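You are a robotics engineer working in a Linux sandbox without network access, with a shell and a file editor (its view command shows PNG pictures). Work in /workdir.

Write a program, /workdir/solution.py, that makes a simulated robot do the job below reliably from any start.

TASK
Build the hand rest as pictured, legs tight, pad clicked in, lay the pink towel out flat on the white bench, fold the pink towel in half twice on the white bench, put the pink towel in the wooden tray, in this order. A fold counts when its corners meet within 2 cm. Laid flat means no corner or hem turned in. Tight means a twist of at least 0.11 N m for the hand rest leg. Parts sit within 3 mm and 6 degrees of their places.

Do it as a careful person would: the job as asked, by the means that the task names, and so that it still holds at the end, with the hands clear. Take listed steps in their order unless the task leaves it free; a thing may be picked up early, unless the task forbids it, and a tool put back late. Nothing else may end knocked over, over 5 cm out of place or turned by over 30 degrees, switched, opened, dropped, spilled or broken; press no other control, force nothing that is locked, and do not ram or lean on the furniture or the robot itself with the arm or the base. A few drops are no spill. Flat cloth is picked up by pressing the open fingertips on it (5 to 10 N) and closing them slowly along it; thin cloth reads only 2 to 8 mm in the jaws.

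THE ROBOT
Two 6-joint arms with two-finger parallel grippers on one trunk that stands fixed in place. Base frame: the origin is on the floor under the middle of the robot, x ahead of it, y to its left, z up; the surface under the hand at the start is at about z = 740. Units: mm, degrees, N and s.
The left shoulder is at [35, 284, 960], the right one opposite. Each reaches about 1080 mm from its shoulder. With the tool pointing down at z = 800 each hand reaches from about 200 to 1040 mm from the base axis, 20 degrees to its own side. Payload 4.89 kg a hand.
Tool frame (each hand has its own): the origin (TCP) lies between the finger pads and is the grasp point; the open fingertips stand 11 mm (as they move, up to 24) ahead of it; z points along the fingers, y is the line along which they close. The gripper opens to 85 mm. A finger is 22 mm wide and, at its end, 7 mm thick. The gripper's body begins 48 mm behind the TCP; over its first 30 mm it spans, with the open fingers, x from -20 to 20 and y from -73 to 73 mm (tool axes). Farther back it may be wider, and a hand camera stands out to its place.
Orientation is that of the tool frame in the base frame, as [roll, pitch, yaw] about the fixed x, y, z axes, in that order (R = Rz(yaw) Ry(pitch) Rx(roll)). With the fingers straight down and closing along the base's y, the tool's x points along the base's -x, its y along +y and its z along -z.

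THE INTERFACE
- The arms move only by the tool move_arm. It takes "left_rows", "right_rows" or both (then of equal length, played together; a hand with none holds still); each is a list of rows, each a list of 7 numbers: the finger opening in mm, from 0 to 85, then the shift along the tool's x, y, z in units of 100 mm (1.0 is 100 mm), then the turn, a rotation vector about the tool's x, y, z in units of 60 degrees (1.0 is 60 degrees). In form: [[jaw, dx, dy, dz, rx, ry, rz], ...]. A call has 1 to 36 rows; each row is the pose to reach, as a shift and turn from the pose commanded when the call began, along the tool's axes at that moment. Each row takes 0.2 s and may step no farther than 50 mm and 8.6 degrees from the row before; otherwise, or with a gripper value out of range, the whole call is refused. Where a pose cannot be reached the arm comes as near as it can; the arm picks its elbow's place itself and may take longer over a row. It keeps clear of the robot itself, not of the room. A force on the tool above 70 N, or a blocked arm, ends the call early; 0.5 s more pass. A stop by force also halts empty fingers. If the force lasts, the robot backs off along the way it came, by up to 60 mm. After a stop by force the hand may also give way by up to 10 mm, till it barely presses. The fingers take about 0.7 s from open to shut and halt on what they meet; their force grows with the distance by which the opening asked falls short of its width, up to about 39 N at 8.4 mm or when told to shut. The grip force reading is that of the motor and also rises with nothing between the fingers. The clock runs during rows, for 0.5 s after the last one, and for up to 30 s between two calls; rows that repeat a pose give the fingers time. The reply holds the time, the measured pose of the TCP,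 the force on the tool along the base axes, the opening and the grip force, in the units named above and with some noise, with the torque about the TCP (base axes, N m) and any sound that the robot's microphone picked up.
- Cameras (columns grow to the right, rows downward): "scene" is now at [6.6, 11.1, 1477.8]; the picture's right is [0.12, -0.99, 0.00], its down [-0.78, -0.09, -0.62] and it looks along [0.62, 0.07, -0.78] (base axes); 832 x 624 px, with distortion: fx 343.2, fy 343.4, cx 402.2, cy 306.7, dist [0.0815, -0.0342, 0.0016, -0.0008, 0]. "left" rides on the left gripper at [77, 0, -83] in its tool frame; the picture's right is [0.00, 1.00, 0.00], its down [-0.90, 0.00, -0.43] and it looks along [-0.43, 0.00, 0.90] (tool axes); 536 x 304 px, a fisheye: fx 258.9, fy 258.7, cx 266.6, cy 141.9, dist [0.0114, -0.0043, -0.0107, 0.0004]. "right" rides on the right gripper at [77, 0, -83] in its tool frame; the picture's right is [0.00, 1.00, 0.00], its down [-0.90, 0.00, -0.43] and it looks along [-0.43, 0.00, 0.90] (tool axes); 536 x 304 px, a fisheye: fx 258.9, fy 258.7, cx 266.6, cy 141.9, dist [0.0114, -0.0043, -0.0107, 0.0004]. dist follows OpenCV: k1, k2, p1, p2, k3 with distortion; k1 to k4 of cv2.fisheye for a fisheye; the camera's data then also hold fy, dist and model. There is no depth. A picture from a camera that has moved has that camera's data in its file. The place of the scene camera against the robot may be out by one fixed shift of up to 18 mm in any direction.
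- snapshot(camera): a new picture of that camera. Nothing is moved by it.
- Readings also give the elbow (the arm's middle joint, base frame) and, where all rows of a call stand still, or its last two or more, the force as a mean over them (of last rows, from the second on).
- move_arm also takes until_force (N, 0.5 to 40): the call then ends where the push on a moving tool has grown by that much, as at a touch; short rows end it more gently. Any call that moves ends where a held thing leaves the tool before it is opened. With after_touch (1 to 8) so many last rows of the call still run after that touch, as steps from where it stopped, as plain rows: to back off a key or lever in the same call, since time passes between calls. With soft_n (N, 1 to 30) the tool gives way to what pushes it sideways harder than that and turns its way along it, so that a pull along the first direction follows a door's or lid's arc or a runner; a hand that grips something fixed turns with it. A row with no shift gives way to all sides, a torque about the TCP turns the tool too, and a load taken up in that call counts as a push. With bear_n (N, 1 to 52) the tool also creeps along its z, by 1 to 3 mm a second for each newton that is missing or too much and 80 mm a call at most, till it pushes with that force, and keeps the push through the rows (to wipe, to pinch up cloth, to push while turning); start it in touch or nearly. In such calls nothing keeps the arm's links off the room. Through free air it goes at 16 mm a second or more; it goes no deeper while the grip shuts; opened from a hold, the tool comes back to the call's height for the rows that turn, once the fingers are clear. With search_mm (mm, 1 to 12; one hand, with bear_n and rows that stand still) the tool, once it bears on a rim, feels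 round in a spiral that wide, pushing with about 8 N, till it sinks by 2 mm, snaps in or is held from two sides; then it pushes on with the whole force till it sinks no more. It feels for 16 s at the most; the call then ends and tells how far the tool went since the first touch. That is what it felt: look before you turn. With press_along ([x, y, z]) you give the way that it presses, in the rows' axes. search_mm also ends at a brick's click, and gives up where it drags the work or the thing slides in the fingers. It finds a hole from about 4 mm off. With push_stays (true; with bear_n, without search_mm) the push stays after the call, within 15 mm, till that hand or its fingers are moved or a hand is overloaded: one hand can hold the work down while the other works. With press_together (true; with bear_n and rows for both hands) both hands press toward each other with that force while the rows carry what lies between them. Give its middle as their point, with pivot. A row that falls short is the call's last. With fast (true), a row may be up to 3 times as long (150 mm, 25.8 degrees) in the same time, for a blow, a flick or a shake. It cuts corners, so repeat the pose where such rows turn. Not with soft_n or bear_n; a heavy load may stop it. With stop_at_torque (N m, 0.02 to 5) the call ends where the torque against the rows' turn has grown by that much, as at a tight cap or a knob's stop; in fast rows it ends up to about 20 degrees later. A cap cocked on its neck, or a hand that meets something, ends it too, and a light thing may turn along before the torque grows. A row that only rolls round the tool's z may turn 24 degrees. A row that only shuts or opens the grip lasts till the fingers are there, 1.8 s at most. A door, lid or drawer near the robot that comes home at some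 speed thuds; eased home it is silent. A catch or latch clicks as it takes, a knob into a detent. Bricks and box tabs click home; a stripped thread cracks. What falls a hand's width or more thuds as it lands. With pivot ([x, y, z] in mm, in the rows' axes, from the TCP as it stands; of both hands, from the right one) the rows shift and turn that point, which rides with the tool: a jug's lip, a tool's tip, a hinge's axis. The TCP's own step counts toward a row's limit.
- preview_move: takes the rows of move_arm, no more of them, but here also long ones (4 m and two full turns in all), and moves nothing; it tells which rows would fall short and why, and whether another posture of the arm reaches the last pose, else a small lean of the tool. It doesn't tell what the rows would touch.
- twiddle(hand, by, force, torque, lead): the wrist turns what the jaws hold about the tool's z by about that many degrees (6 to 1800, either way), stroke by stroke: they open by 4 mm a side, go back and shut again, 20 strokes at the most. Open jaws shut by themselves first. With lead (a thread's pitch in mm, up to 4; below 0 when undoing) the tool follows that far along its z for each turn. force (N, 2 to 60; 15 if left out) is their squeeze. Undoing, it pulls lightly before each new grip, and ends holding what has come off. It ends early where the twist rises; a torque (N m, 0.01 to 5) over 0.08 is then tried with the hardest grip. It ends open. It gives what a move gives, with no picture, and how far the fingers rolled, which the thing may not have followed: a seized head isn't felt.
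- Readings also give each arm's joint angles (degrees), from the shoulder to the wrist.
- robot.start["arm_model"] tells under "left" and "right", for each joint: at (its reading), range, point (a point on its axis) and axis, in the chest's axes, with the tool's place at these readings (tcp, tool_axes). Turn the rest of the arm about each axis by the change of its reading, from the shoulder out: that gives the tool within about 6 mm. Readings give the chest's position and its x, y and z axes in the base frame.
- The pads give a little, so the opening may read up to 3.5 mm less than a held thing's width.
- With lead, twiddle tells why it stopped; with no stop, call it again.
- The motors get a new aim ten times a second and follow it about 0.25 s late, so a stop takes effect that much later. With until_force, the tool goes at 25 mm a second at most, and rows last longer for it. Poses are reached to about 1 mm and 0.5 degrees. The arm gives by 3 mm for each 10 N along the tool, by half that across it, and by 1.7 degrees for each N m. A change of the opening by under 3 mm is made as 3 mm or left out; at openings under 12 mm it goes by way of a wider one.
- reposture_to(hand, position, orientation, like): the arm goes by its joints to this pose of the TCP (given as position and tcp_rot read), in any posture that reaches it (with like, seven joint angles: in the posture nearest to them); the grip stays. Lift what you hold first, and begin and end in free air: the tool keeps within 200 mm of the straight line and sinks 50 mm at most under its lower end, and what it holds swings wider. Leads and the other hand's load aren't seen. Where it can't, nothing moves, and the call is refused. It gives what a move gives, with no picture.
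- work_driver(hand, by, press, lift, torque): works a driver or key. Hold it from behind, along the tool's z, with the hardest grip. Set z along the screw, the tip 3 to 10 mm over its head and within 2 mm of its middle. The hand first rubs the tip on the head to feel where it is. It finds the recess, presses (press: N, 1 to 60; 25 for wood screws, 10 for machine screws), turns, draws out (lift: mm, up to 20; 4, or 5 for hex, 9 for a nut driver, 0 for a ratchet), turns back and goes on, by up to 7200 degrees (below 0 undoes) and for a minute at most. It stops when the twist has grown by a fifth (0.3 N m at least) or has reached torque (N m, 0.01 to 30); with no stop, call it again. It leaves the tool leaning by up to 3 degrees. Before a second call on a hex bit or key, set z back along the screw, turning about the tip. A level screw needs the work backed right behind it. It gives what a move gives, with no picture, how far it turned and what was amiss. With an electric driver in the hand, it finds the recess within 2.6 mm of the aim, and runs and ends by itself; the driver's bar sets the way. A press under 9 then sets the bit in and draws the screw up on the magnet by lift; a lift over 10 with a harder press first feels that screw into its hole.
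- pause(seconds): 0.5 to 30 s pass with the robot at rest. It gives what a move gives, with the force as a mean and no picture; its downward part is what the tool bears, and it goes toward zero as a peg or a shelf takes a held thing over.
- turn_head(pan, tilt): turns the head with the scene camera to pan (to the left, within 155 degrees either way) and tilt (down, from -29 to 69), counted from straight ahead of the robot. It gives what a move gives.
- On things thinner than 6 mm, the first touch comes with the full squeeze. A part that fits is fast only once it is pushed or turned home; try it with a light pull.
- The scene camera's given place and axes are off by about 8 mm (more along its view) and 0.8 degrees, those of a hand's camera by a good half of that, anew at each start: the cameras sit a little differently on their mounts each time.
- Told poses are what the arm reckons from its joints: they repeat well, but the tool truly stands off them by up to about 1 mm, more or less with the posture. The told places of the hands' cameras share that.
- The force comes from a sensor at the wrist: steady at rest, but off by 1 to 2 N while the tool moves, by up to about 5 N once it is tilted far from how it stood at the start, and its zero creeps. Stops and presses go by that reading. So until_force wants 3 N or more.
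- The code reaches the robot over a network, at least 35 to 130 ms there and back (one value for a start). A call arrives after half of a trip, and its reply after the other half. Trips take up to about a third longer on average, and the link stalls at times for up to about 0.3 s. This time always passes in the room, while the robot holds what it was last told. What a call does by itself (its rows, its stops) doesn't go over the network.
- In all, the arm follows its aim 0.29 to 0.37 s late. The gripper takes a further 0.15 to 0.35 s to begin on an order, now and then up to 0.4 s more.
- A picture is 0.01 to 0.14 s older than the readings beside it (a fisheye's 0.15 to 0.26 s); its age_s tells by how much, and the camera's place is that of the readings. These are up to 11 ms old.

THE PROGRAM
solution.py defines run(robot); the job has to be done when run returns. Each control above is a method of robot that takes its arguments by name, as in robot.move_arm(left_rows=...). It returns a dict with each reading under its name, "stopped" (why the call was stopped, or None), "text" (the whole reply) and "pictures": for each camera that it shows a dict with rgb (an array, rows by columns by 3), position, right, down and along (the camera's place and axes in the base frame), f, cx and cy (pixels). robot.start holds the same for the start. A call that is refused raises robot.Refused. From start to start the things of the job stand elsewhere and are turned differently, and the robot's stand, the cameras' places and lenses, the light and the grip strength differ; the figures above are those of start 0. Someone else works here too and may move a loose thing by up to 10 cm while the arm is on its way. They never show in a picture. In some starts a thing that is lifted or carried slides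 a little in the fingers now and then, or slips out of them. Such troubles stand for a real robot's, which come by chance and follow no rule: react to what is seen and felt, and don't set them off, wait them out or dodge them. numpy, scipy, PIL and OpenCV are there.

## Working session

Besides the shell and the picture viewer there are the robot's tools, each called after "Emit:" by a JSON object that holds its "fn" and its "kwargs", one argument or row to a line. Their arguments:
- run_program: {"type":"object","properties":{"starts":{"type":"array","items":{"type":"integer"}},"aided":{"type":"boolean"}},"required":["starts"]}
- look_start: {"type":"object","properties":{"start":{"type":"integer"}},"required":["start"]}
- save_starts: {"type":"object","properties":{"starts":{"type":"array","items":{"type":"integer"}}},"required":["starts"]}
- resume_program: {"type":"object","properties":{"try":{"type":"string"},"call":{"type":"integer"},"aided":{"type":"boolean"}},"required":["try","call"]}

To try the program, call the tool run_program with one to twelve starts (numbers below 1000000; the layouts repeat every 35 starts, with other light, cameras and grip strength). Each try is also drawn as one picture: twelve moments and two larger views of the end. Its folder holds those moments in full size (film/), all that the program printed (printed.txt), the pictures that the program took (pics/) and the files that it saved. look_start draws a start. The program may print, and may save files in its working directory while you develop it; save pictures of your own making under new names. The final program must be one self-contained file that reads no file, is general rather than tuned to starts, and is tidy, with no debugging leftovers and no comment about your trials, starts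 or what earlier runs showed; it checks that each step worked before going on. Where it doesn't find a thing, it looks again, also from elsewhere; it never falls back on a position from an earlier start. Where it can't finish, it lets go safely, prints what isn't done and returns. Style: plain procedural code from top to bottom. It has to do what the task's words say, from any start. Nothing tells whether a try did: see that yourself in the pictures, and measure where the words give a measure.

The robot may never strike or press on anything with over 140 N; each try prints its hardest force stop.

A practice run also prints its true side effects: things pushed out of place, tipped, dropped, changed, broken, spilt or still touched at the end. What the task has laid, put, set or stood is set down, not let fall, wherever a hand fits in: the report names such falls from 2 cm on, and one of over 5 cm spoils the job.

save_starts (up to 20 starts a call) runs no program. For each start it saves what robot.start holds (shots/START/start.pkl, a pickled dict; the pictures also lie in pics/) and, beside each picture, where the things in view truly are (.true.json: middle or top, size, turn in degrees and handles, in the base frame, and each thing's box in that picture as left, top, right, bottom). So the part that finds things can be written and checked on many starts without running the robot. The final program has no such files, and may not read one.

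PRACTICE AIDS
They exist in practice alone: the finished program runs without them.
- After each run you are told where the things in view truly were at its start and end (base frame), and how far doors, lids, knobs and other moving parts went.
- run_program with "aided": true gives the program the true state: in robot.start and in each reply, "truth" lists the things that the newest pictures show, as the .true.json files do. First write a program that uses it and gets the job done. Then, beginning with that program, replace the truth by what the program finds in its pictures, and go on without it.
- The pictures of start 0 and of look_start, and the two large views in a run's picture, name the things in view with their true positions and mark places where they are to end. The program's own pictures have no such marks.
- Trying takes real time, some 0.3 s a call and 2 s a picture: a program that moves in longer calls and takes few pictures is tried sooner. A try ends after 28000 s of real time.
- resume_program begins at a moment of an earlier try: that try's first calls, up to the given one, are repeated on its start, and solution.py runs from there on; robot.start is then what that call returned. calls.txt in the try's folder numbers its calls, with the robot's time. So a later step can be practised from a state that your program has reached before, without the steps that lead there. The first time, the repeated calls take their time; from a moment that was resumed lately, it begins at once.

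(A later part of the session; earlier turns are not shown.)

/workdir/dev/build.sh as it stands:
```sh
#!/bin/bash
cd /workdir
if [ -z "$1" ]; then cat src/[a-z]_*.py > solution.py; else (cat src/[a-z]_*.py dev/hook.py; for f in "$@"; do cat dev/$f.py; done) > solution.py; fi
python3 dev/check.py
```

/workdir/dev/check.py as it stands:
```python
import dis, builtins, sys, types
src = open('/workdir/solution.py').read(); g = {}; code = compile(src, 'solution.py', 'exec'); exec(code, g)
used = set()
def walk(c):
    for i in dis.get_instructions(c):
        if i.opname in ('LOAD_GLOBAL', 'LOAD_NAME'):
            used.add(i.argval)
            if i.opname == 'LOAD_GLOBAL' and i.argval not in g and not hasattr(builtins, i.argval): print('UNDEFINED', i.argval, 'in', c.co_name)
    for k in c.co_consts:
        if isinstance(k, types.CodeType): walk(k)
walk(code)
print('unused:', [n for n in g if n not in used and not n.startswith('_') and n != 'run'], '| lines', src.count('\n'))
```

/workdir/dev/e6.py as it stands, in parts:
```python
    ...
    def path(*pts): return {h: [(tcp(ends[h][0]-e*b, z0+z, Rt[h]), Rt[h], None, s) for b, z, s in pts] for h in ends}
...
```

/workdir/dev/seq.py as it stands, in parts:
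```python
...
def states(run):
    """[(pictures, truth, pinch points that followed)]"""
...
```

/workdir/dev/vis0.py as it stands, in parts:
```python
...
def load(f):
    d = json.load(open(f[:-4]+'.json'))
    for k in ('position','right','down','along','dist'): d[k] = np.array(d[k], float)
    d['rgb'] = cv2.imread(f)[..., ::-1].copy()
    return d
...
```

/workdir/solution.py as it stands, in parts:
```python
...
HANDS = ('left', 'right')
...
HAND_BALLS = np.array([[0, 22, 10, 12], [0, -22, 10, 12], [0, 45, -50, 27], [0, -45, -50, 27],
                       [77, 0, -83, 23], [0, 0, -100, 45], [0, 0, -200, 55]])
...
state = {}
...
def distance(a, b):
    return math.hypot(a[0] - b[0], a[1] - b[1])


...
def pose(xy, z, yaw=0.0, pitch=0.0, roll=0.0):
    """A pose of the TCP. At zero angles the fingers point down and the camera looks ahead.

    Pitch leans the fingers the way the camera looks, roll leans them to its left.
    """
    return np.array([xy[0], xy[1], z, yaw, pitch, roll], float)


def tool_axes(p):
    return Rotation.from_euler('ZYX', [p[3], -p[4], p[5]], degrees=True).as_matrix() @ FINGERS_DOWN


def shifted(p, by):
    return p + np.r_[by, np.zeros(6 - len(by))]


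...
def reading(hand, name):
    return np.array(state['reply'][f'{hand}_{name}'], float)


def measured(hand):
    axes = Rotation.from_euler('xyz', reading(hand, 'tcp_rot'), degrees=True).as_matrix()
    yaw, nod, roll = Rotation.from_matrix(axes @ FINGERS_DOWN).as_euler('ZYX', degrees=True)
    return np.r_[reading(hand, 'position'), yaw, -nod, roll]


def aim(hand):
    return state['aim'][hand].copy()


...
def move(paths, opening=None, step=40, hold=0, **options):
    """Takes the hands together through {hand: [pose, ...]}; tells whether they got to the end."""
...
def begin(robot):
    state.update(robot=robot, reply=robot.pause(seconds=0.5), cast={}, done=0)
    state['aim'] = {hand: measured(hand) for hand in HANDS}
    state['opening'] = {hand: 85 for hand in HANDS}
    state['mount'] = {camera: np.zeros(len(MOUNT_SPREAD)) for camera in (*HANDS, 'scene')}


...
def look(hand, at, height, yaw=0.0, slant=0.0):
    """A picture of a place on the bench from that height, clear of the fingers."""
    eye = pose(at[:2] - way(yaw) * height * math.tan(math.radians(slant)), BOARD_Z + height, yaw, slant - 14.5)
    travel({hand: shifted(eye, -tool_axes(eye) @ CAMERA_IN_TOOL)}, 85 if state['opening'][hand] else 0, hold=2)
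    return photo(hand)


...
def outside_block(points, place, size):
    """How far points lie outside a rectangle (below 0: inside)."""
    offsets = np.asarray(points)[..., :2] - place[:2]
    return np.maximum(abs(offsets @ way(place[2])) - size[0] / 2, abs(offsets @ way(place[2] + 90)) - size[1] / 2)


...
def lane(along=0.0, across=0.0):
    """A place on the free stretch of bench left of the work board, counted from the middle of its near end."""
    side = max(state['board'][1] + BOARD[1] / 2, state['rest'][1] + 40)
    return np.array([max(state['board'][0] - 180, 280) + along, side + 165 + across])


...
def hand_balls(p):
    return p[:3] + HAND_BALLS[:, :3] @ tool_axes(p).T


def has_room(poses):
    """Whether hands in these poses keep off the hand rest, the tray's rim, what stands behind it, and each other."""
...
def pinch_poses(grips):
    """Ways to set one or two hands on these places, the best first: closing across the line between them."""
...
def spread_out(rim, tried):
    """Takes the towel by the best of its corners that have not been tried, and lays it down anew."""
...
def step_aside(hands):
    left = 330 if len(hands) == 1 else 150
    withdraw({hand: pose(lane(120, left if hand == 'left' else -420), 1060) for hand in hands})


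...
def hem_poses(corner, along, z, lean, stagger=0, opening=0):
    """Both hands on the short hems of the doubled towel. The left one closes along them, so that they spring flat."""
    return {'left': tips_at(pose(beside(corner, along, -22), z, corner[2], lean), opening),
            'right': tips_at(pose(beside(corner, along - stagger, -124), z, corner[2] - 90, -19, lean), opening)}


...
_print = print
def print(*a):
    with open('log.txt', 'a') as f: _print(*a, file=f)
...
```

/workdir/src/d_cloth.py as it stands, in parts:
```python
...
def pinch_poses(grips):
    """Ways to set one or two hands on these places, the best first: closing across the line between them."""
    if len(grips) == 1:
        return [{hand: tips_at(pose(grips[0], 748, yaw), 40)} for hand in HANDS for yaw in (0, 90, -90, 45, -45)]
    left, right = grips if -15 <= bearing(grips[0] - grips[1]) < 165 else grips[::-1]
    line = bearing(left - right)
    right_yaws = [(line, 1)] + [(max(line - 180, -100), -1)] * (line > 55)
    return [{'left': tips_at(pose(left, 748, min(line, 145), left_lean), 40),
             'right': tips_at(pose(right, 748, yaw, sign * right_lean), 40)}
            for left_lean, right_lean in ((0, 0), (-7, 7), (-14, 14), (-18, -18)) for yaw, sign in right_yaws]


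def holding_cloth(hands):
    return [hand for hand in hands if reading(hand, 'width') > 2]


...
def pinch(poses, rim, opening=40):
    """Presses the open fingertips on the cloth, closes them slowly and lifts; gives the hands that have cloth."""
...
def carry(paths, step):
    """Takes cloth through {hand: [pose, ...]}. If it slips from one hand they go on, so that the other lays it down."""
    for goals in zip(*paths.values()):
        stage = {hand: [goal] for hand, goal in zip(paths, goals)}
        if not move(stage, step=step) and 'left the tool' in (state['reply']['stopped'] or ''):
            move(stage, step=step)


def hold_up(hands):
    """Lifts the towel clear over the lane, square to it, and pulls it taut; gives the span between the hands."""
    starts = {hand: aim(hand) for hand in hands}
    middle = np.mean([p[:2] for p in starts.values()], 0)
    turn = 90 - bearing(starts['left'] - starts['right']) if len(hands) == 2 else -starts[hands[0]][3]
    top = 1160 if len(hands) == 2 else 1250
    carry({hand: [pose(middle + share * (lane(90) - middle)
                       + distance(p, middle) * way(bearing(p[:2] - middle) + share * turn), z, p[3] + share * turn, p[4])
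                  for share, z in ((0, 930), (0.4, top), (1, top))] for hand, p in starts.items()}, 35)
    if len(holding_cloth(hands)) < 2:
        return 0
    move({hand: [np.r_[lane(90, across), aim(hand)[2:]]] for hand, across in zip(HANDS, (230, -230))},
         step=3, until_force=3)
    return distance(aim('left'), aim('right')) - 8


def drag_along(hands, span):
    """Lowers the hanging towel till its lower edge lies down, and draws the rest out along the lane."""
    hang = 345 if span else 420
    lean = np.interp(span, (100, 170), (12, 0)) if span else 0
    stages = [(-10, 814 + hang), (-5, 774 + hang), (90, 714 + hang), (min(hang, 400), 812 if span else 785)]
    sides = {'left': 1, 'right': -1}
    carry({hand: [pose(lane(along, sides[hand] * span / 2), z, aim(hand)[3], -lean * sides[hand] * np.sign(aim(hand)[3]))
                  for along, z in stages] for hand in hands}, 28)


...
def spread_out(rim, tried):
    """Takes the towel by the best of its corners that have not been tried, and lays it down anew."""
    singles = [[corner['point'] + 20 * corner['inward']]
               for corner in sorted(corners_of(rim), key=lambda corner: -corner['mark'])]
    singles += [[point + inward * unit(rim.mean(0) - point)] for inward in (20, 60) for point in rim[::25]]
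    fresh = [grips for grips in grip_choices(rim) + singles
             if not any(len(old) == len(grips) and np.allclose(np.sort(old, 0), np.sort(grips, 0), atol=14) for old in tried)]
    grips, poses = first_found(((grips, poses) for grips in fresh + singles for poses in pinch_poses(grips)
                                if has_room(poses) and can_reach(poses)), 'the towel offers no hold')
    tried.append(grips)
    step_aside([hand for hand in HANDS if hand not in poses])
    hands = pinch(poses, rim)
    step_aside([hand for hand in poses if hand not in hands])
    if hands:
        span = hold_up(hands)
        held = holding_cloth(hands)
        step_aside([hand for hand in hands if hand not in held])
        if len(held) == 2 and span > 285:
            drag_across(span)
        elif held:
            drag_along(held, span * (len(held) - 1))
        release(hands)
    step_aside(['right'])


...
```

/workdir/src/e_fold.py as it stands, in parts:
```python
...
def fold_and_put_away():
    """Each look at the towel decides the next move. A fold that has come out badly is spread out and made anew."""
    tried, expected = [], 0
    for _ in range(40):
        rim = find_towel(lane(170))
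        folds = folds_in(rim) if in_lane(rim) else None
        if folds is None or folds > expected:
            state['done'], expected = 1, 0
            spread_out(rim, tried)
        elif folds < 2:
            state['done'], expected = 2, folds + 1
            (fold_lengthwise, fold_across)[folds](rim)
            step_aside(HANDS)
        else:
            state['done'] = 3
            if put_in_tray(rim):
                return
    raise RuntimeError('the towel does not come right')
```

```bash
cd /workdir; bash dev/build.sh; cmp solution.py dev/solution_047.py && echo restored
cat > dev/clear.py <<'E'
import sys, numpy as np, collections
sys.path.insert(0,'/workdir')
import solution as S
rng=np.random.default_rng(int(sys.argv[1]) if len(sys.argv)>1 else 0)
st=S.state
R=S.HAND_BALLS[:,3]
phase=['']; worst={}
def gaps():
    b=[S.hand_balls(st['aim'][h]) for h in S.HANDS]
    hh=(np.linalg.norm(b[0][:,None]-b[1],axis=2)-R[:,None]-R).min()
    rest=min((np.maximum(S.outside_block(c,st['rest'],(210,66)),c[:,2]-859)-R).min() for c in b)
    leaf=min((np.maximum(S.outside_block(c,np.r_[st['board'][:2]+at,0],(200,400)),c[:,2]-1005)-R).min() for c in b for at in ((280,665),(390,570)))
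    return dict(hh=hh,rest=rest,leaf=leaf)
def play(tracks,**o):
    if o.get('until_force')==3: 
        st['reply']={'stopped':'touch'}; return st['reply']
    n=len(next(iter(tracks.values())))
    for i in range(n):
        a={h:st['aim'][h].copy() for h in tracks}
        for s in (0.5,1):
            for h,t in tracks.items(): st['aim'][h]=a[h]+(t[i][0]-a[h])*s; st['opening'][h]=t[i][1]
            for k,v in gaps().items():
                if v<worst.get((phase[0],k),99): worst[(phase[0],k)]=v
    st['reply']={'stopped':None}; return st['reply']
S.play=play; S.towel_unmoved=lambda *a:True; S.can_reach=lambda g:True
lose={}
def holding(hands):
    lose['n']+=1
    return [h for h in hands if not (h==lose['hand'] and lose['n']>=lose['at'])]
S.holding_cloth=holding
for name in 'pinch hold_up drag_along drag_across release step_aside'.split():
    def mk(f,name):
        def g(*a,**k):
            seq.append(name); phase[0]=name+('<'+[s for s in seq if s!='step_aside'][-1] if name=='step_aside' else '')
            return f(*a,**k)
        return g
    setattr(S,name,mk(getattr(S,name),name))
S.corners_of=lambda rim:[]
tot=collections.defaultdict(list); N=0
for it in range(1500):
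    st.update(board=np.array([500.,-295,90]),rest=np.array([545.,-204,0]),tray=np.array([535.,386,6]),opening={'left':85,'right':85})
    near=S.lane(170)
    eye=S.pose(near+(-77,-110),746+420,90,-14.5)
    st['aim']={'left':S.shifted(eye,-S.tool_axes(eye)@S.CAMERA_IN_TOOL),'right':S.pose(S.lane(120,-420),1060) if it%4 else S.pose((340,-600),1080)}
    g=[S.lane(rng.uniform(0,420),rng.uniform(-150,190)) for _ in range(2)]
    if not 60<S.distance(*g)<400: continue
    ok=[p for p in S.pinch_poses(g) if S.has_room(p)]
    if not ok: continue
    S.grip_choices=lambda rim:[g]
    lose.update(n=0,hand=rng.choice(['left','right','none','none']),at=rng.integers(1,4))
    seq=['start']; worst.clear()
    S.spread_out(np.array([[0.,0],[1,1]]),[])
    phase[0]='look'; S.photo=lambda c:None; S.look('left',near+(-77,110),420,90)
    N+=1
    for k,v in worst.items():
        if v<0: tot[k].append((round(v),round(S.distance(*g)),lose['hand'][0],[int(x) for x in ok[0]['left'][3:5]],[int(x) for x in ok[0]['right'][3:5]]))
print(N)
for k,v in sorted(tot.items()): print(k,len(v),sum(x[0]<-8 for x in v),sorted(v)[:4])
E
python3 dev/clear.py
```

```text
unused: [] | lines 1103
restored
910
('drag_across', 'leaf') 37 0 [(-5, 381, 'n', [145, -7], [145, 7]), (-5, 383, 'n', [136, -18], [-43, 18]), (-5, 385, 'n', [29, 0], [29, 0]), (-4, 387, 'n', [-13, 0], [-13, 0])]
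('drag_along', 'hh') 42 15 [(-38, 150, 'n', [109, -14], [-70, -14]), (-37, 163, 'n', [114, -18], [-65, 18]), (-37, 164, 'n', [114, -18], [-65, 18]), (-34, 159, 'n', [72, -18], [-100, 18])]
('drag_along', 'leaf') 114 71 [(-32, 291, 'n', [9, 0], [9, 0]), (-32, 291, 'n', [108, 0], [-71, 0]), (-32, 293, 'n', [129, 0], [129, 0]), (-31, 289, 'n', [-7, 0], [-7, 0])]
('hold_up', 'hh') 4 0 [(-2, 93, 'n', [19, -14], [19, 14]), (-1, 90, 'l', [145, -14], [158, 14]), (-1, 94, 'n', [15, -14], [15, 14]), (-1, 101, 'n', [-8, -14], [-8, 14])]
('hold_up', 'leaf') 4 0 [(-3, 345, 'n', [-14, 0], [-14, 0]), (-1, 340, 'n', [11, 0], [11, 0]), (-1, 399, 'n', [23, 0], [23, 0]), (0, 171, 'n', [-12, -14], [-12, 14])]
('look', 'leaf') 90 55 [(-22, 291, 'n', [9, 0], [9, 0]), (-22, 291, 'n', [108, 0], [-71, 0]), (-22, 293, 'n', [129, 0], [129, 0]), (-21, 289, 'n', [-7, 0], [-7, 0])]
('pinch', 'hh') 1 0 [(-3, 101, 'n', [-8, -14], [-8, 14])]
('release', 'hh') 42 15 [(-38, 150, 'n', [109, -14], [-70, -14]), (-37, 163, 'n', [114, -18], [-65, 18]), (-37, 164, 'n', [114, -18], [-65, 18]), (-34, 159, 'n', [72, -18], [-100, 18])]
('release', 'leaf') 114 71 [(-32, 291, 'n', [9, 0], [9, 0]), (-32, 291, 'n', [108, 0], [-71, 0]), (-32, 293, 'n', [129, 0], [129, 0]), (-31, 289, 'n', [-7, 0], [-7, 0])]
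('step_aside<pinch', 'hh') 2 2 [(-27, 166, 'r', [100, -18], [-79, 18]), (-23, 169, 'r', [92, -18], [-87, 18])]
('step_aside<pinch', 'leaf') 3 0 [(-8, 236, 'l', [39, 0], [39, 0]), (-8, 362, 'l', [34, 0], [34, 0]), (-1, 99, 'l', [122, -14], [122, 14])]
('step_aside<release', 'hh') 14 9 [(-23, 150, 'n', [109, -14], [-70, -14]), (-23, 163, 'n', [114, -18], [-65, 18]), (-22, 164, 'n', [114, -18], [-65, 18]), (-22, 170, 'n', [86, -18], [-93, 18])]
('step_aside<release', 'leaf') 66 40 [(-22, 291, 'n', [9, 0], [9, 0]), (-22, 291, 'n', [108, 0], [-71, 0]), (-22, 293, 'n', [129, 0], [129, 0]), (-21, 289, 'n', [-7, 0], [-7, 0])]
```

```bash
cd /workdir; ls runs/048_start346/pics
```

```text
250_scene.json
250_scene.png
252_scene.json
252_scene.png
```

```bash
cd /workdir; grep -n "right_yaws\|Ways to set one" src/*.py
python3 - <<'E'
import re
p='src/d_cloth.py'; s=open(p).read()
old='''    right_yaws = [(line, 1)] + [(max(line - 180, -100), -1)] * (line > 55)
'''
new='''    room_for_both_cameras = line > 55 and distance(left, right) > 215
    right_yaws = [(line, 1)] + [(max(line - 180, -100), -1)] * room_for_both_cameras
'''
assert old in s
open(p,'w').write(s.replace(old,new))
E
bash dev/build.sh; python3 dev/clear.py 0 | grep -v leaf; python3 dev/clear.py 1 | grep -v leaf
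python3 - <<'E'
import sys, numpy as np
sys.path.insert(0,'/workdir')
import solution as S
R=S.HAND_BALLS[:,3]
def hh(p):
    b=[S.hand_balls(p[h]) for h in S.HANDS]
    return round((np.linalg.norm(b[0][:,None]-b[1],axis=2)-R[:,None]-R).min(),1)
far=np.array([700,60,0.]); near=np.array([320,60,0.])
print([hh(p) for p in [S.hem_poses(far,-7,750,0,15,40),S.hem_poses(far, -60, 835, 0, 12), S.hem_poses(far, -150, 870, 10, 6), S.hem_poses(far, -215, 850, 15),S.hem_poses(near, 105, 802, 15), S.hem_poses(near, 76, 772, 15)]])
p=S.hem_poses(near, 76, 772, 15)
p={h:S.shifted(q,-50*S.tool_axes(q)[:,2]) for h,q in p.items()}
print(hh(p))
S.state.update(board=np.array([500.,-295,90]),rest=np.array([545.,-204,0]))
up={h:np.r_[q[:2],905,q[3:]] for h,q in p.items()}
g={'left':S.pose(S.lane(120,150),1060),'right':S.pose(S.lane(120,-420),1060)}
print([hh({h:up[h]+(g[h]-up[h])*s for h in up}) for s in np.linspace(0,1,11)])
# approach of the folds
eye=S.pose(S.lane(170)+(-77,-110),746+420,90,-14.5)
a={'left':S.shifted(eye,-S.tool_axes(eye)@S.CAMERA_IN_TOOL),'right':S.pose(S.lane(120,-420),1060)}
for name,g in (('across',S.hem_poses(far,-7,905,0,15,40)),('len1',{'left':S.pose(S.lane(20),905),'right':S.pose(S.lane(360),905)}),('len2',{'right':S.pose(S.lane(20),905),'left':S.pose(S.lane(360),905)})):
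    print(name,[hh({h:a[h]+(g[h]-a[h])*s for h in a}) for s in np.linspace(0,1,11)])
E
ls shots | head -50 | tr '\n' ' '; cat shots/0/pics/000_scene.true.json | head -c 2500
```

```text
src/d_cloth.py:131:    """Ways to set one or two hands on these places, the best first: closing across the line between them."""
src/d_cloth.py:136:    right_yaws = [(line, 1)] + [(max(line - 180, -100), -1)] * (line > 55)
src/d_cloth.py:139:            for left_lean, right_lean in ((0, 0), (-7, 7), (-14, 14), (-18, -18)) for yaw, sign in right_yaws]
unused: [] | lines 1104
901
('drag_along', 'hh') 29 3 [(-10, 92, 'n', [121, -14], [121, 14]), (-10, 93, 'n', [19, -14], [19, 14]), (-9, 93, 'n', [125, -14], [125, 14]), (-8, 94, 'n', [15, -14], [15, 14])]
('hold_up', 'hh') 4 0 [(-2, 93, 'n', [19, -14], [19, 14]), (-1, 90, 'l', [145, -14], [158, 14]), (-1, 94, 'n', [15, -14], [15, 14]), (-1, 101, 'n', [-8, -14], [-8, 14])]
('pinch', 'hh') 2 0 [(-3, 101, 'n', [-8, -14], [-8, 14]), (-1, 113, 'n', [-14, -14], [-14, 14])]
('release', 'hh') 29 3 [(-10, 92, 'n', [121, -14], [121, 14]), (-10, 93, 'n', [19, -14], [19, 14]), (-9, 93, 'n', [125, -14], [125, 14]), (-8, 94, 'n', [15, -14], [15, 14])]
814
('drag_along', 'hh') 23 4 [(-11, 92, 'n', [97, -14], [97, 14]), (-10, 92, 'n', [77, -14], [77, 14]), (-10, 92, 'n', [101, -14], [101, 14]), (-9, 93, 'n', [66, -14], [66, 14])]
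('hold_up', 'hh') 1 0 [(-3, 98, 'l', [-6, -14], [-6, 14])]
('pinch', 'hh') 1 0 [(-4, 98, 'l', [-6, -14], [-6, 14])]
('release', 'hh') 23 4 [(-11, 92, 'n', [97, -14], [97, 14]), (-10, 92, 'n', [77, -14], [77, 14]), (-10, 92, 'n', [101, -14], [101, 14]), (-9, 93, 'n', [66, -14], [66, 14])]
[np.float64(-2.7), np.float64(-2.8), np.float64(-4.3), np.float64(-4.9), np.float64(-4.9), np.float64(-4.9)]
9.8
[np.float64(10.8), np.float64(45.0), np.float64(85.6), np.float64(129.7), np.float64(175.8), np.float64(223.6), np.float64(267.2), np.float64(304.6), np.float64(343.3), np.float64(383.8), np.float64(426.0)]
across [np.float64(222.2), np.float64(197.9), np.float64(177.9), np.float64(157.0), np.float64(126.3), np.float64(100.2), np.float64(79.2), np.float64(63.9), np.float64(42.2), np.float64(20.7), np.float64(-2.7)]
len1 [np.float64(222.2), np.float64(192.6), np.float64(174.6), np.float64(157.5), np.float64(135.2), np.float64(122.4), np.float64(108.1), np.float64(114.6), np.float64(139.3), np.float64(164.8), np.float64(195.5)]
len2 [np.float64(222.2), np.float64(183.1), np.float64(149.1), np.float64(122.0), np.float64(104.6), np.float64(99.2), np.float64(105.8), np.float64(116.3), np.float64(136.1), np.float64(163.1), np.float64(195.5)]
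0 1 10 11 12 13 14 15 16 17 18 19 2 20 21 22 23 24 25 26 27 28 29 3 30 31 32 33 34 4 5 6 7 8 9 {"time_s": 0.0, "things": [{"name": "hand rest deck", "centre": [595.0, -247.0, 754.0], "size": [210.0, 58.0, 16.0], "yaw": 0.0, "tilt": 0, "foot_top_z": [746.0, 762.0], "box": [507, 281, 541, 351]}, {"name": "hand rest leg", "centre": [406.0, -189.0, 780.0], "size": [24.0, 24.0, 69.0], "yaw": 178.0, "tilt": 0, "foot_top_z": [746.0, 815.0], "box": [499, 360, 517, 384]}, {"name": "hand rest leg", "centre": [413.0, -134.0, 780.0], "size": [24.0, 24.0, 69.0], "yaw": 120.0, "tilt": 0, "foot_top_z": [746.0, 815.0], "box": [475, 355, 491, 378]}, {"name": "wrist pad", "centre": [614.0, -386.0, 762.0], "size": [202.0, 50.0, 32.0], "yaw": 30.0, "tilt": 5, "foot_top_z": [740.0, 784.0], "box": [546, 279, 617, 348]}, {"name": "pink towel", "centre": [575.0, 72.0, 768.0], "corners": [[490.0, 154.0, 743.0], [506.0, -35.0, 744.0], [607.0, -29.0, 759.0], [587.0, 177.0, 743.0]], "top_z": 829.0, "own_corners": [[490.0, 154.0, 743.0], [628.0, 97.0, 743.0], [506.0, -35.0, 744.0], [587.0, 177.0, 743.0]], "lies_open": 0.2, "box": [357, 272, 445, 336]}, {"name": "white bench", "top": [745.0, 90.0, 740.0], "size": [1190.0, 790.0], "yaw": 90.0}, {"name": "wooden tray", "top": [534.0, 455.0, 746.0], "size": [188.0, 258.0], "yaw": -73.0}, {"name": "hand rest base", "centre": [595.0, -153.0, 756.0], "size": [190.0, 66.0, 21.0], "yaw": 0.0, "tilt": 0, "foot_top_z": [746.0, 767.0], "box": [472, 283, 501, 343]}, {"name": "purple work board", "centre": [550.0, -245.0, 747.0], "size": [270.0, 340.0, 14.0], "yaw": -90.0, "tilt": 0, "foot_top_z": [740.0, 754.0], "box": [468, 278, 596, 400]}, {"name": "wooden tray", "centre": [534.0, 455.0, 754.0], "size": [200.0, 270.0, 28.0], "yaw": -73.0, "tilt": 0, "foot_top_z":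 [740.0, 768.0], "box": [200, 264, 293, 359]}]}
```

```bash
cd /workdir; python3 - <<'E'
import sys, numpy as np
sys.path.insert(0,'/workdir')
import solution as S
R=S.HAND_BALLS[:,3]
def hh(p):
    b=[S.hand_balls(p[h]) for h in S.HANDS]
    return (np.linalg.norm(b[0][:,None]-b[1],axis=2)-R[:,None]-R).min()
for span in range(85,180,10):
    print(span, round(np.interp(span,(100,170),(12,0)),1), [(l,round(hh({'left':S.pose((600,span/2),900,90,-l),'right':S.pose((600,-span/2),900,90,l)}))) for l in range(0,21,3)])
E
cat > dev/probe_gap.py <<'E'

def run(robot):
    begin(robot)
    state['board'] = np.array([500., -290., 0.]); state['rest'] = np.array([545., -204., 0.])
    for h in HANDS: state['opening'][h] = 35
    move({'left': [shifted(aim('left'), [0, 0, 25]), shifted(aim('left'), [0, 100, 40])]}, step=15)
    step_aside(HANDS)
    c = np.array([600, 80, 0.])
    cases = [('hem40', hem_poses(c, -7, 950, 0, 15, 40), 40), ('hem0', hem_poses(c, -150, 950, 15), 8), ('hem35', hem_poses(c, -200, 950, 15), 35),
             ('narrow', {'left': pose((640, 48), 950, 90, -17), 'right': pose((640, -48), 950, 90, 17)}, 35),
             ('mid', {'left': pose((640, 68), 950, 90, -7), 'right': pose((640, -68), 950, 90, 7)}, 35),
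             ('170', {'left': pose((640, 85), 950, 90, 0), 'right': pose((640, -85), 950, 90, 0)}, 35),
             ('in', {'left': pose((640, 103), 950, 90, 0), 'right': pose((640, -103), 950, -90, 0)}, 35)]
    for name, p, o in cases:
        move({'left': [shifted(p['left'], [0, 140, 0])], 'right': [p['right']]}, o)
        move({'left': [shifted(p['left'], [0, 20, 0])]}, step=20, hold=2)
        f0 = reading('left', 'wrist_force')
        move({'left': [shifted(p['left'], [0, -30, 0])]}, step=1.5, until_force=3)
        _print(name, 'room', round(p['left'][1] - measured('left')[1], 1), 'right moved', (measured('right') - p['right']).round(1), f0, reading('left', 'wrist_force'), state['reply']['stopped'], [l for l in state['reply']['text'].split('\n') if 'short' in l])
        move({'left': [shifted(aim('left'), [0, 140, 0])]})
E
bash dev/build.sh probe_gap
```

```text
85 12.0 [(0, -49), (3, -46), (6, -39), (9, -30), (12, -20), (15, -10), (18, 1)]
95 12.0 [(0, -43), (3, -37), (6, -29), (9, -20), (12, -10), (15, 0), (18, 11)]
105 11.1 [(0, -35), (3, -28), (6, -20), (9, -10), (12, 0), (15, 10), (18, 21)]
115 9.4 [(0, -26), (3, -19), (6, -10), (9, 0), (12, 10), (15, 20), (18, 31)]
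125 7.7 [(0, -17), (3, -9), (6, 0), (9, 10), (12, 20), (15, 30), (18, 41)]
135 6.0 [(0, -8), (3, 1), (6, 10), (9, 20), (12, 30), (15, 40), (18, 51)]
145 4.3 [(0, 2), (3, 11), (6, 20), (9, 30), (12, 40), (15, 50), (18, 61)]
155 2.6 [(0, 12), (3, 21), (6, 30), (9, 40), (12, 50), (15, 60), (18, 71)]
165 0.9 [(0, 22), (3, 31), (6, 40), (9, 50), (12, 60), (15, 70), (18, 81)]
175 0.0 [(0, 31), (3, 40), (6, 50), (9, 60), (12, 70), (15, 80), (18, 91)]
unused: [] | lines 1176
```

Emit:
{"fn": "resume_program", "kwargs": {
  "try": "047_start346",
  "call": 215
}}

```text
start 346: the program ran to its end; ended at 732 s after 34 calls; force stops 0; side effects: none; picture: runs/049_start346/film.png
truly, at the start (base frame, mm): hand rest deck middle [545.0, -297.0, 754.0], turned 0.0 degrees; hand rest leg middle [370.0, -299.0, 780.0], turned -87.0 degrees; hand rest leg middle [338.0, -238.0, 780.0], turned -116.0 degrees; wrist pad middle [442.0, -417.0, 762.0], turned -173.0 degrees; pink towel middle [559.0, 48.0, 765.0], its own corners [[476.0, 142.0, 743.0], [609.0, 75.0, 743.0], [489.0, -62.0, 746.0], [580.0, 151.0, 743.0]], 22% lying open; white bench top [695.0, 40.0, 740.0], turned 90.0 degrees; wooden tray top [535.0, 386.0, 746.0], turned -84.0 degrees; purple work board middle [500.0, -295.0, 747.0], turned -90.0 degrees; hand rest base middle [545.0, -203.0, 756.0], turned 0.0 degrees; leaflet middle [827.0, 390.0, 873.0], turned -81.0 degrees; wooden tray middle [535.0, 386.0, 754.0], turned -84.0 degrees
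truly, at the end (base frame, mm): hand rest deck middle [545.0, -204.0, 825.0], turned 0.0 degrees; hand rest leg middle [610.0, -204.0, 792.0], turned -80.0 degrees; hand rest leg middle [480.0, -203.0, 792.0], turned -113.0 degrees; wrist pad middle [545.0, -204.0, 843.0], turned 180.0 degrees; pink towel middle [582.0, 86.0, 749.0], its own corners [[463.0, 105.0, 744.0], [431.0, -35.0, 743.0], [706.0, -65.0, 745.0], [587.0, 223.0, 745.0]], 62% lying open; white bench top [695.0, 40.0, 740.0], turned 90.0 degrees; wooden tray top [535.0, 386.0, 746.0], turned -84.0 degrees; hand rest base middle [545.0, -204.0, 756.0], turned 0.0 degrees; leaflet middle [827.0, 390.0, 873.0], turned -81.0 degrees; wooden tray middle [535.0, 386.0, 754.0], turned -84.0 degrees; purple work board middle [500.0, -295.0, 747.0], turned -90.0 degrees
hem40 room 17.4 right moved [-0.3 -0.5  0.2 -0.1 -0.7  0.1] [ 0.5  0.5 -0.3] [ 1.2  1.5 -0.7] stopped in row 28 (left hand): the force on the tool changed by as much as was asked (hand on the other arm); the commanded pose now lies on the row's line, as far along as the tool got []
hem0 room 15.5 right moved [ 0.2 -0.9  0.5  0.2 -1.1  0.3] [ 0.7  0.9 -0.4] [0.2 0.1 0.2] stopped in row 27 (left hand): the force on the tool changed by as much as was asked (hand on the other arm); the commanded pose now lies on the row's line, as far along as the tool got []
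hem35 room 17.8 right moved [ 0.6 -1.6  0.6  0.2 -1.4  0.3] [ 0.3  0.  -0.2] [ 0.5  0.8 -0.2] stopped in row 28 (left hand): the force on the tool changed by as much as was asked (hand on the other arm); the commanded pose now lies on the row's line, as far along as the tool got []
narrow room 17.4 right moved [ 0.2 -1.3  0.4  0.1  0.7 -0.2] [ 0.4  0.9 -1. ] [ 0.7  0.7 -0.7] stopped in row 28 (left hand): the force on the tool changed by as much as was asked (hand on the other arm); the commanded pose now lies on the row's line, as far along as the tool got []
mid room 16.5 right moved [ 0.2 -1.3  0.6  0.1  1.1 -0.3] [ 1.   0.4 -0.1] [ 0.3  0.2 -0.4] stopped in row 28 (left hand): the force on the tool changed by as much as was asked (hand on the other arm); the commanded pose now lies on the row's line, as far along as the tool got []
170 room 23.5 right moved [-0.1 -1.8  0.3  0.   1.1 -0.2] [ 0.5  0.1 -0.5] [ 0.1 -0.1 -0.4] stopped in row 33 (left hand): the force on the tool changed by as much as was asked (hand on the other arm); the commanded pose now lies on the row's line, as far along as the tool got []
in room 17.7 right moved [-0.3 -2.2 -0.5  0.  -1.2  0. ] [ 0.2 -0.1 -0.2] [ 0.4  0.1 -0.9] stopped in row 28 (left hand): the force on the tool changed by as much as was asked (hand on the other arm); the commanded pose now lies on the row's line, as far along as the tool got []
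```

```bash
cd /workdir; python3 - <<'E'
p='src/d_cloth.py'; s=open(p).read()
old='np.interp(span, (100, 170), (12, 0))'; assert old in s
open(p,'w').write(s.replace(old,'np.interp(span, (85, 160), (19, 0))'))
E
bash dev/build.sh; python3 dev/clear.py 2 | grep -v leaf
cat > dev/states.py <<'E'
import sys,json,glob,cv2,numpy as np
rows=[]
for r in sys.argv[1:]:
    t=[]
    fs=sorted(glob.glob(f'runs/{r}/pics/*_left.json'),key=lambda f:int(f.split('/')[-1].split('_')[0]))
    js=[json.load(open(f)) for f in fs]
    for i in range(1,len(js)-1):
        p,q=js[i]['position'],js[i+1]['position']
        if abs(p[2]-1166)<5 and abs(p[0]-q[0]-154)<8:
            im=cv2.imread(fs[i][:-4]+'png')[:270,60:380]
            im=cv2.resize(im,(128,108),interpolation=cv2.INTER_AREA); cv2.putText(im,f'{r[-3:]}:{len(t)}',(1,10),0,0.35,(0,0,0)); t.append(im)
    while len(t)%12: t.append(np.zeros((108,128,3),np.uint8))
    rows+=[np.hstack(t[i:i+12]) for i in range(0,len(t),12)]
cv2.imwrite('w/states.png',np.vstack(rows))
E
python3 dev/states.py 047_start343 047_start346 047_start336 047_start337 047_start348
python3 - <<'E'
import sys,json,glob,cv2,numpy as np
sys.path.insert(0,'/workdir')
import solution as S
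S.state.update(cast={},opening={'left':85,'right':85},mount={c:np.zeros(9) for c in ('left','right','scene')})
fs=sorted(glob.glob('runs/047_start335/pics/*_right.json'),key=lambda f:int(f.split('/')[-1].split('_')[0]))
for f in fs[:48]:
    j=json.load(open(f)); print(f.split('/')[-1][:3],[round(x) for x in j['position']],end=' | ')
E
```

```text
unused: [] | lines 1104
850
('pinch', 'hh') 1 0 [(-5, 100, 'l', [-9, -14], [-9, 14])]
('step_aside<pinch', 'hh') 3 2 [(-30, 157, 'l', [100, -18], [100, -18]), (-9, 214, 'l', [-14, 0], [-14, 0]), (-4, 148, 'l', [95, 0], [95, 0])]
000 [570, -329, 1129] | 007 [596, -355, 1206] | 010 [596, -356, 1206] | 013 [600, -346, 1196] | 016 [471, -315, 986] | 018 [641, -255, 967] | 021 [600, -345, 1197] | 034 [533, -255, 1186] | 037 [662, -455, 1186] | 039 [646, -276, 977] | 042 [645, -236, 977] | 044 [533, -256, 1186] | 047 [663, -456, 1186] | 049 [479, -432, 976] | 054 [357, -346, 939] | 074 [533, -254, 1186] | 076 [663, -455, 1186] | 079 [648, -277, 977] | 081 [648, -236, 977] | 084 [532, -255, 1186] | 086 [662, -455, 1186] | 088 [446, -387, 976] | 093 [326, -301, 939] | 112 [533, -255, 1186] | 114 [663, -455, 1186] | 116 [637, -273, 976] | 119 [635, -233, 977] | 121 [533, -256, 1186] | 123 [663, -456, 1186] | 125 [645, -370, 983] | 127 [645, -328, 982] | 130 [524, -348, 907] | 142 [534, -254, 1187] | 144 [664, -454, 1187] | 146 [637, -277, 1053] | 148 [635, -223, 1053] | 150 [533, -255, 1186] | 152 [664, -456, 1187] | 155 [713, -464, 1026] | 157 [576, -407, 1026] | 159 [522, -436, 915] | 185 [524, -120, 888] | 214 [385, -192, 889] | 238 [732, -20, 889] | 260 [780, -36, 910] | 
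```

View /workdir/w/states.png

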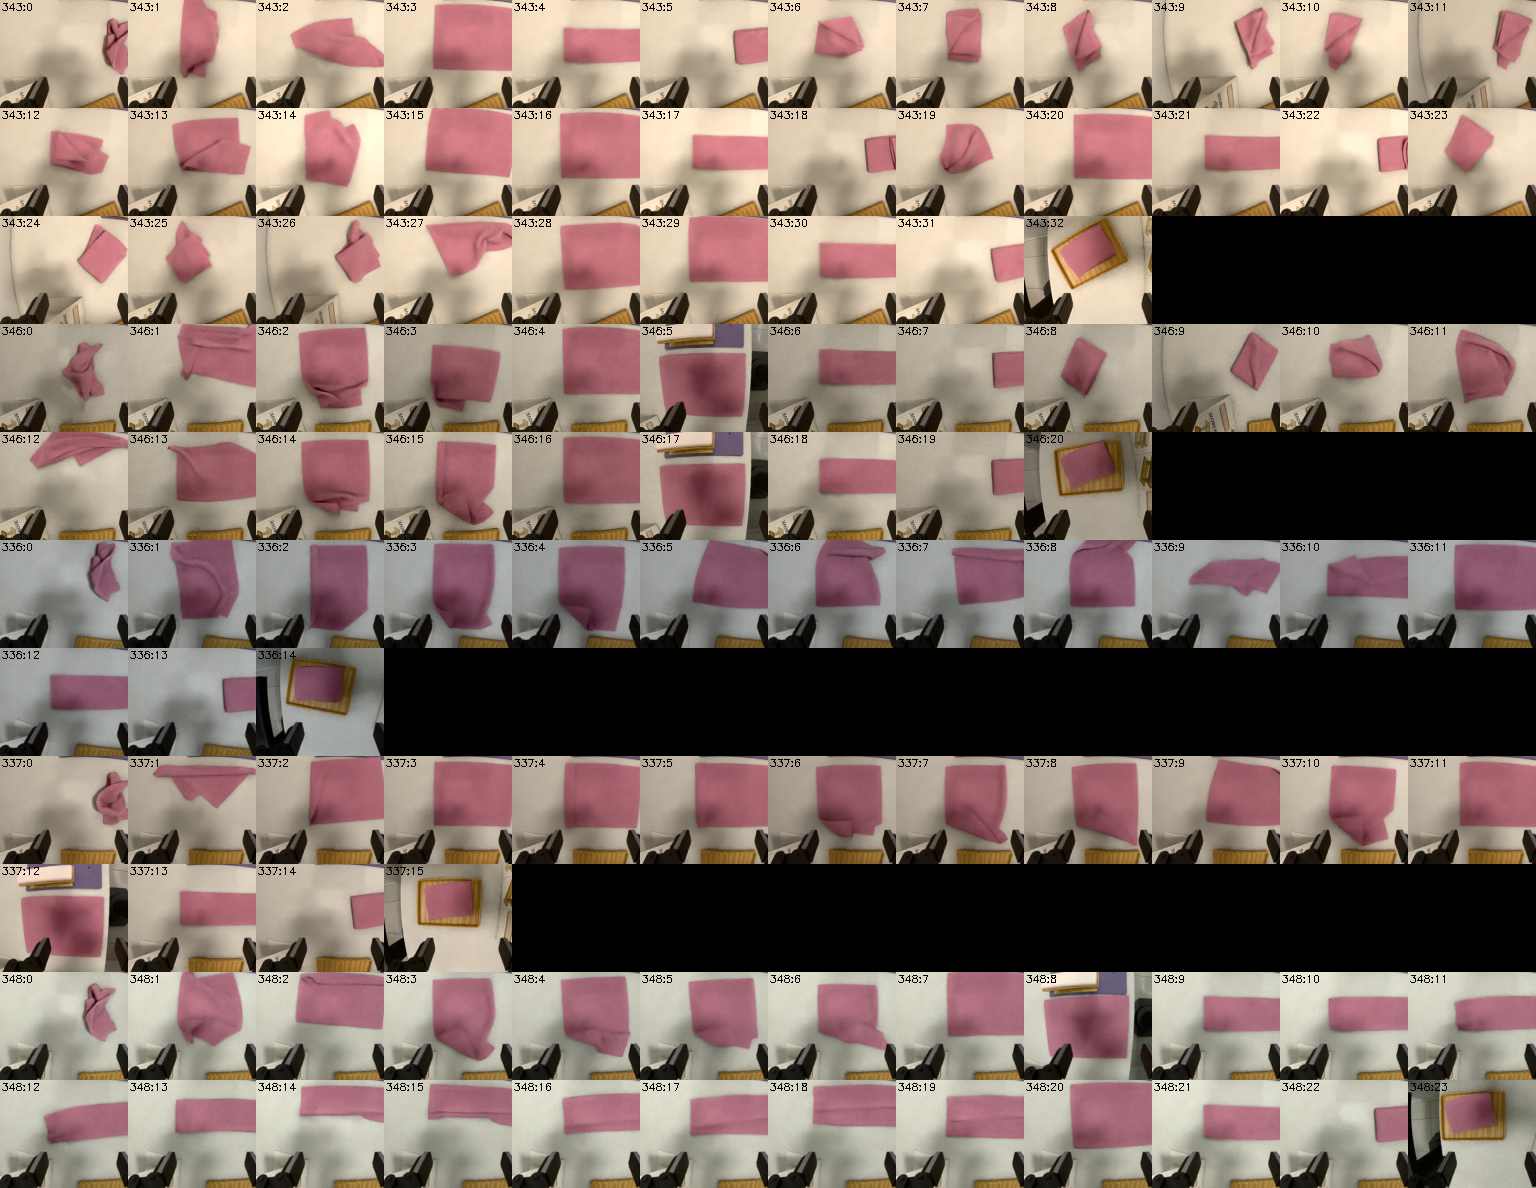

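```bash
cd /workdir; python3 - <<'E'
def sub(p,old,new):
    s=open(p).read(); assert s.count(old)==1,(p,old); open(p,'w').write(s.replace(old,new))
p='src/d_cloth.py'
sub(p,'''for share, z in ((0, 930), (0.4, top), (1, top))] for hand, p in starts.items()}, 35)''','''for share in (0.4, 1)] for hand, p in starts.items()}, 35)''')
sub(p,'''share * turn), z, p[3] + share * turn, p[4])''','''share * turn), top, p[3] + share * turn, p[4])''')
sub(p,'''    hands = pinch(poses, rim)
    step_aside([hand for hand in poses if hand not in hands])
''','''    pinched = pinch(poses, rim)
    carry({hand: [pose(aim(hand), 930, *aim(hand)[3:5])] for hand in poses}, 35)
    hands = holding_cloth(pinched)
    step_aside([hand for hand in poses if hand not in hands])
''')
sub('src/e_fold.py','for _ in range(40):','for _ in range(55):')
E
bash dev/build.sh; sed -i 's/rng.integers(1,4)/rng.integers(1,5)/' dev/clear.py; for s in 2 3; do python3 dev/clear.py $s | grep -v leaf & done; wait; diff dev/solution_047.py solution.py
```

```text
unused: [] | lines 1106
825
('hold_up', 'hh') 2 0 [(-1, 97, 'n', [3, -14], [3, 14]), (0, 98, 'r', [4, -14], [4, 14])]
('step_aside<pinch', 'hh') 1 0 [(-2, 97, 'l', [-8, -14], [-8, 14])]
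850
('pinch', 'hh') 1 0 [(-5, 100, 'l', [-9, -14], [-9, 14])]
781c781,782
<     right_yaws = [(line, 1)] + [(max(line - 180, -100), -1)] * (line > 55)
---
>     room_for_both_cameras = line > 55 and distance(left, right) > 215
>     right_yaws = [(line, 1)] + [(max(line - 180, -100), -1)] * room_for_both_cameras
832,833c833,834
<                        + distance(p, middle) * way(bearing(p[:2] - middle) + share * turn), z, p[3] + share * turn, p[4])
<                   for share, z in ((0, 930), (0.4, top), (1, top))] for hand, p in starts.items()}, 35)
---
>                        + distance(p, middle) * way(bearing(p[:2] - middle) + share * turn), top, p[3] + share * turn, p[4])
>                   for share in (0.4, 1)] for hand, p in starts.items()}, 35)
844c845
<     lean = np.interp(span, (100, 170), (12, 0)) if span else 0
---
>     lean = np.interp(span, (85, 160), (19, 0)) if span else 0
872c873,875
<     hands = pinch(poses, rim)
---
>     pinched = pinch(poses, rim)
>     carry({hand: [pose(aim(hand), 930, *aim(hand)[3:5])] for hand in poses}, 35)
>     hands = holding_cloth(pinched)
1059c1062
<     for _ in range(40):
---
>     for _ in range(55):
```

```bash
cd /workdir; cp solution.py dev/solution_050.py; grep -n -i "truth\|open(\|TRIM\|hook" solution.py; python3 -c "import ast;ast.parse(open('solution.py').read());print('ok')"; awk 'length>125' solution.py | wc -l
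```

```text
ok
1
```

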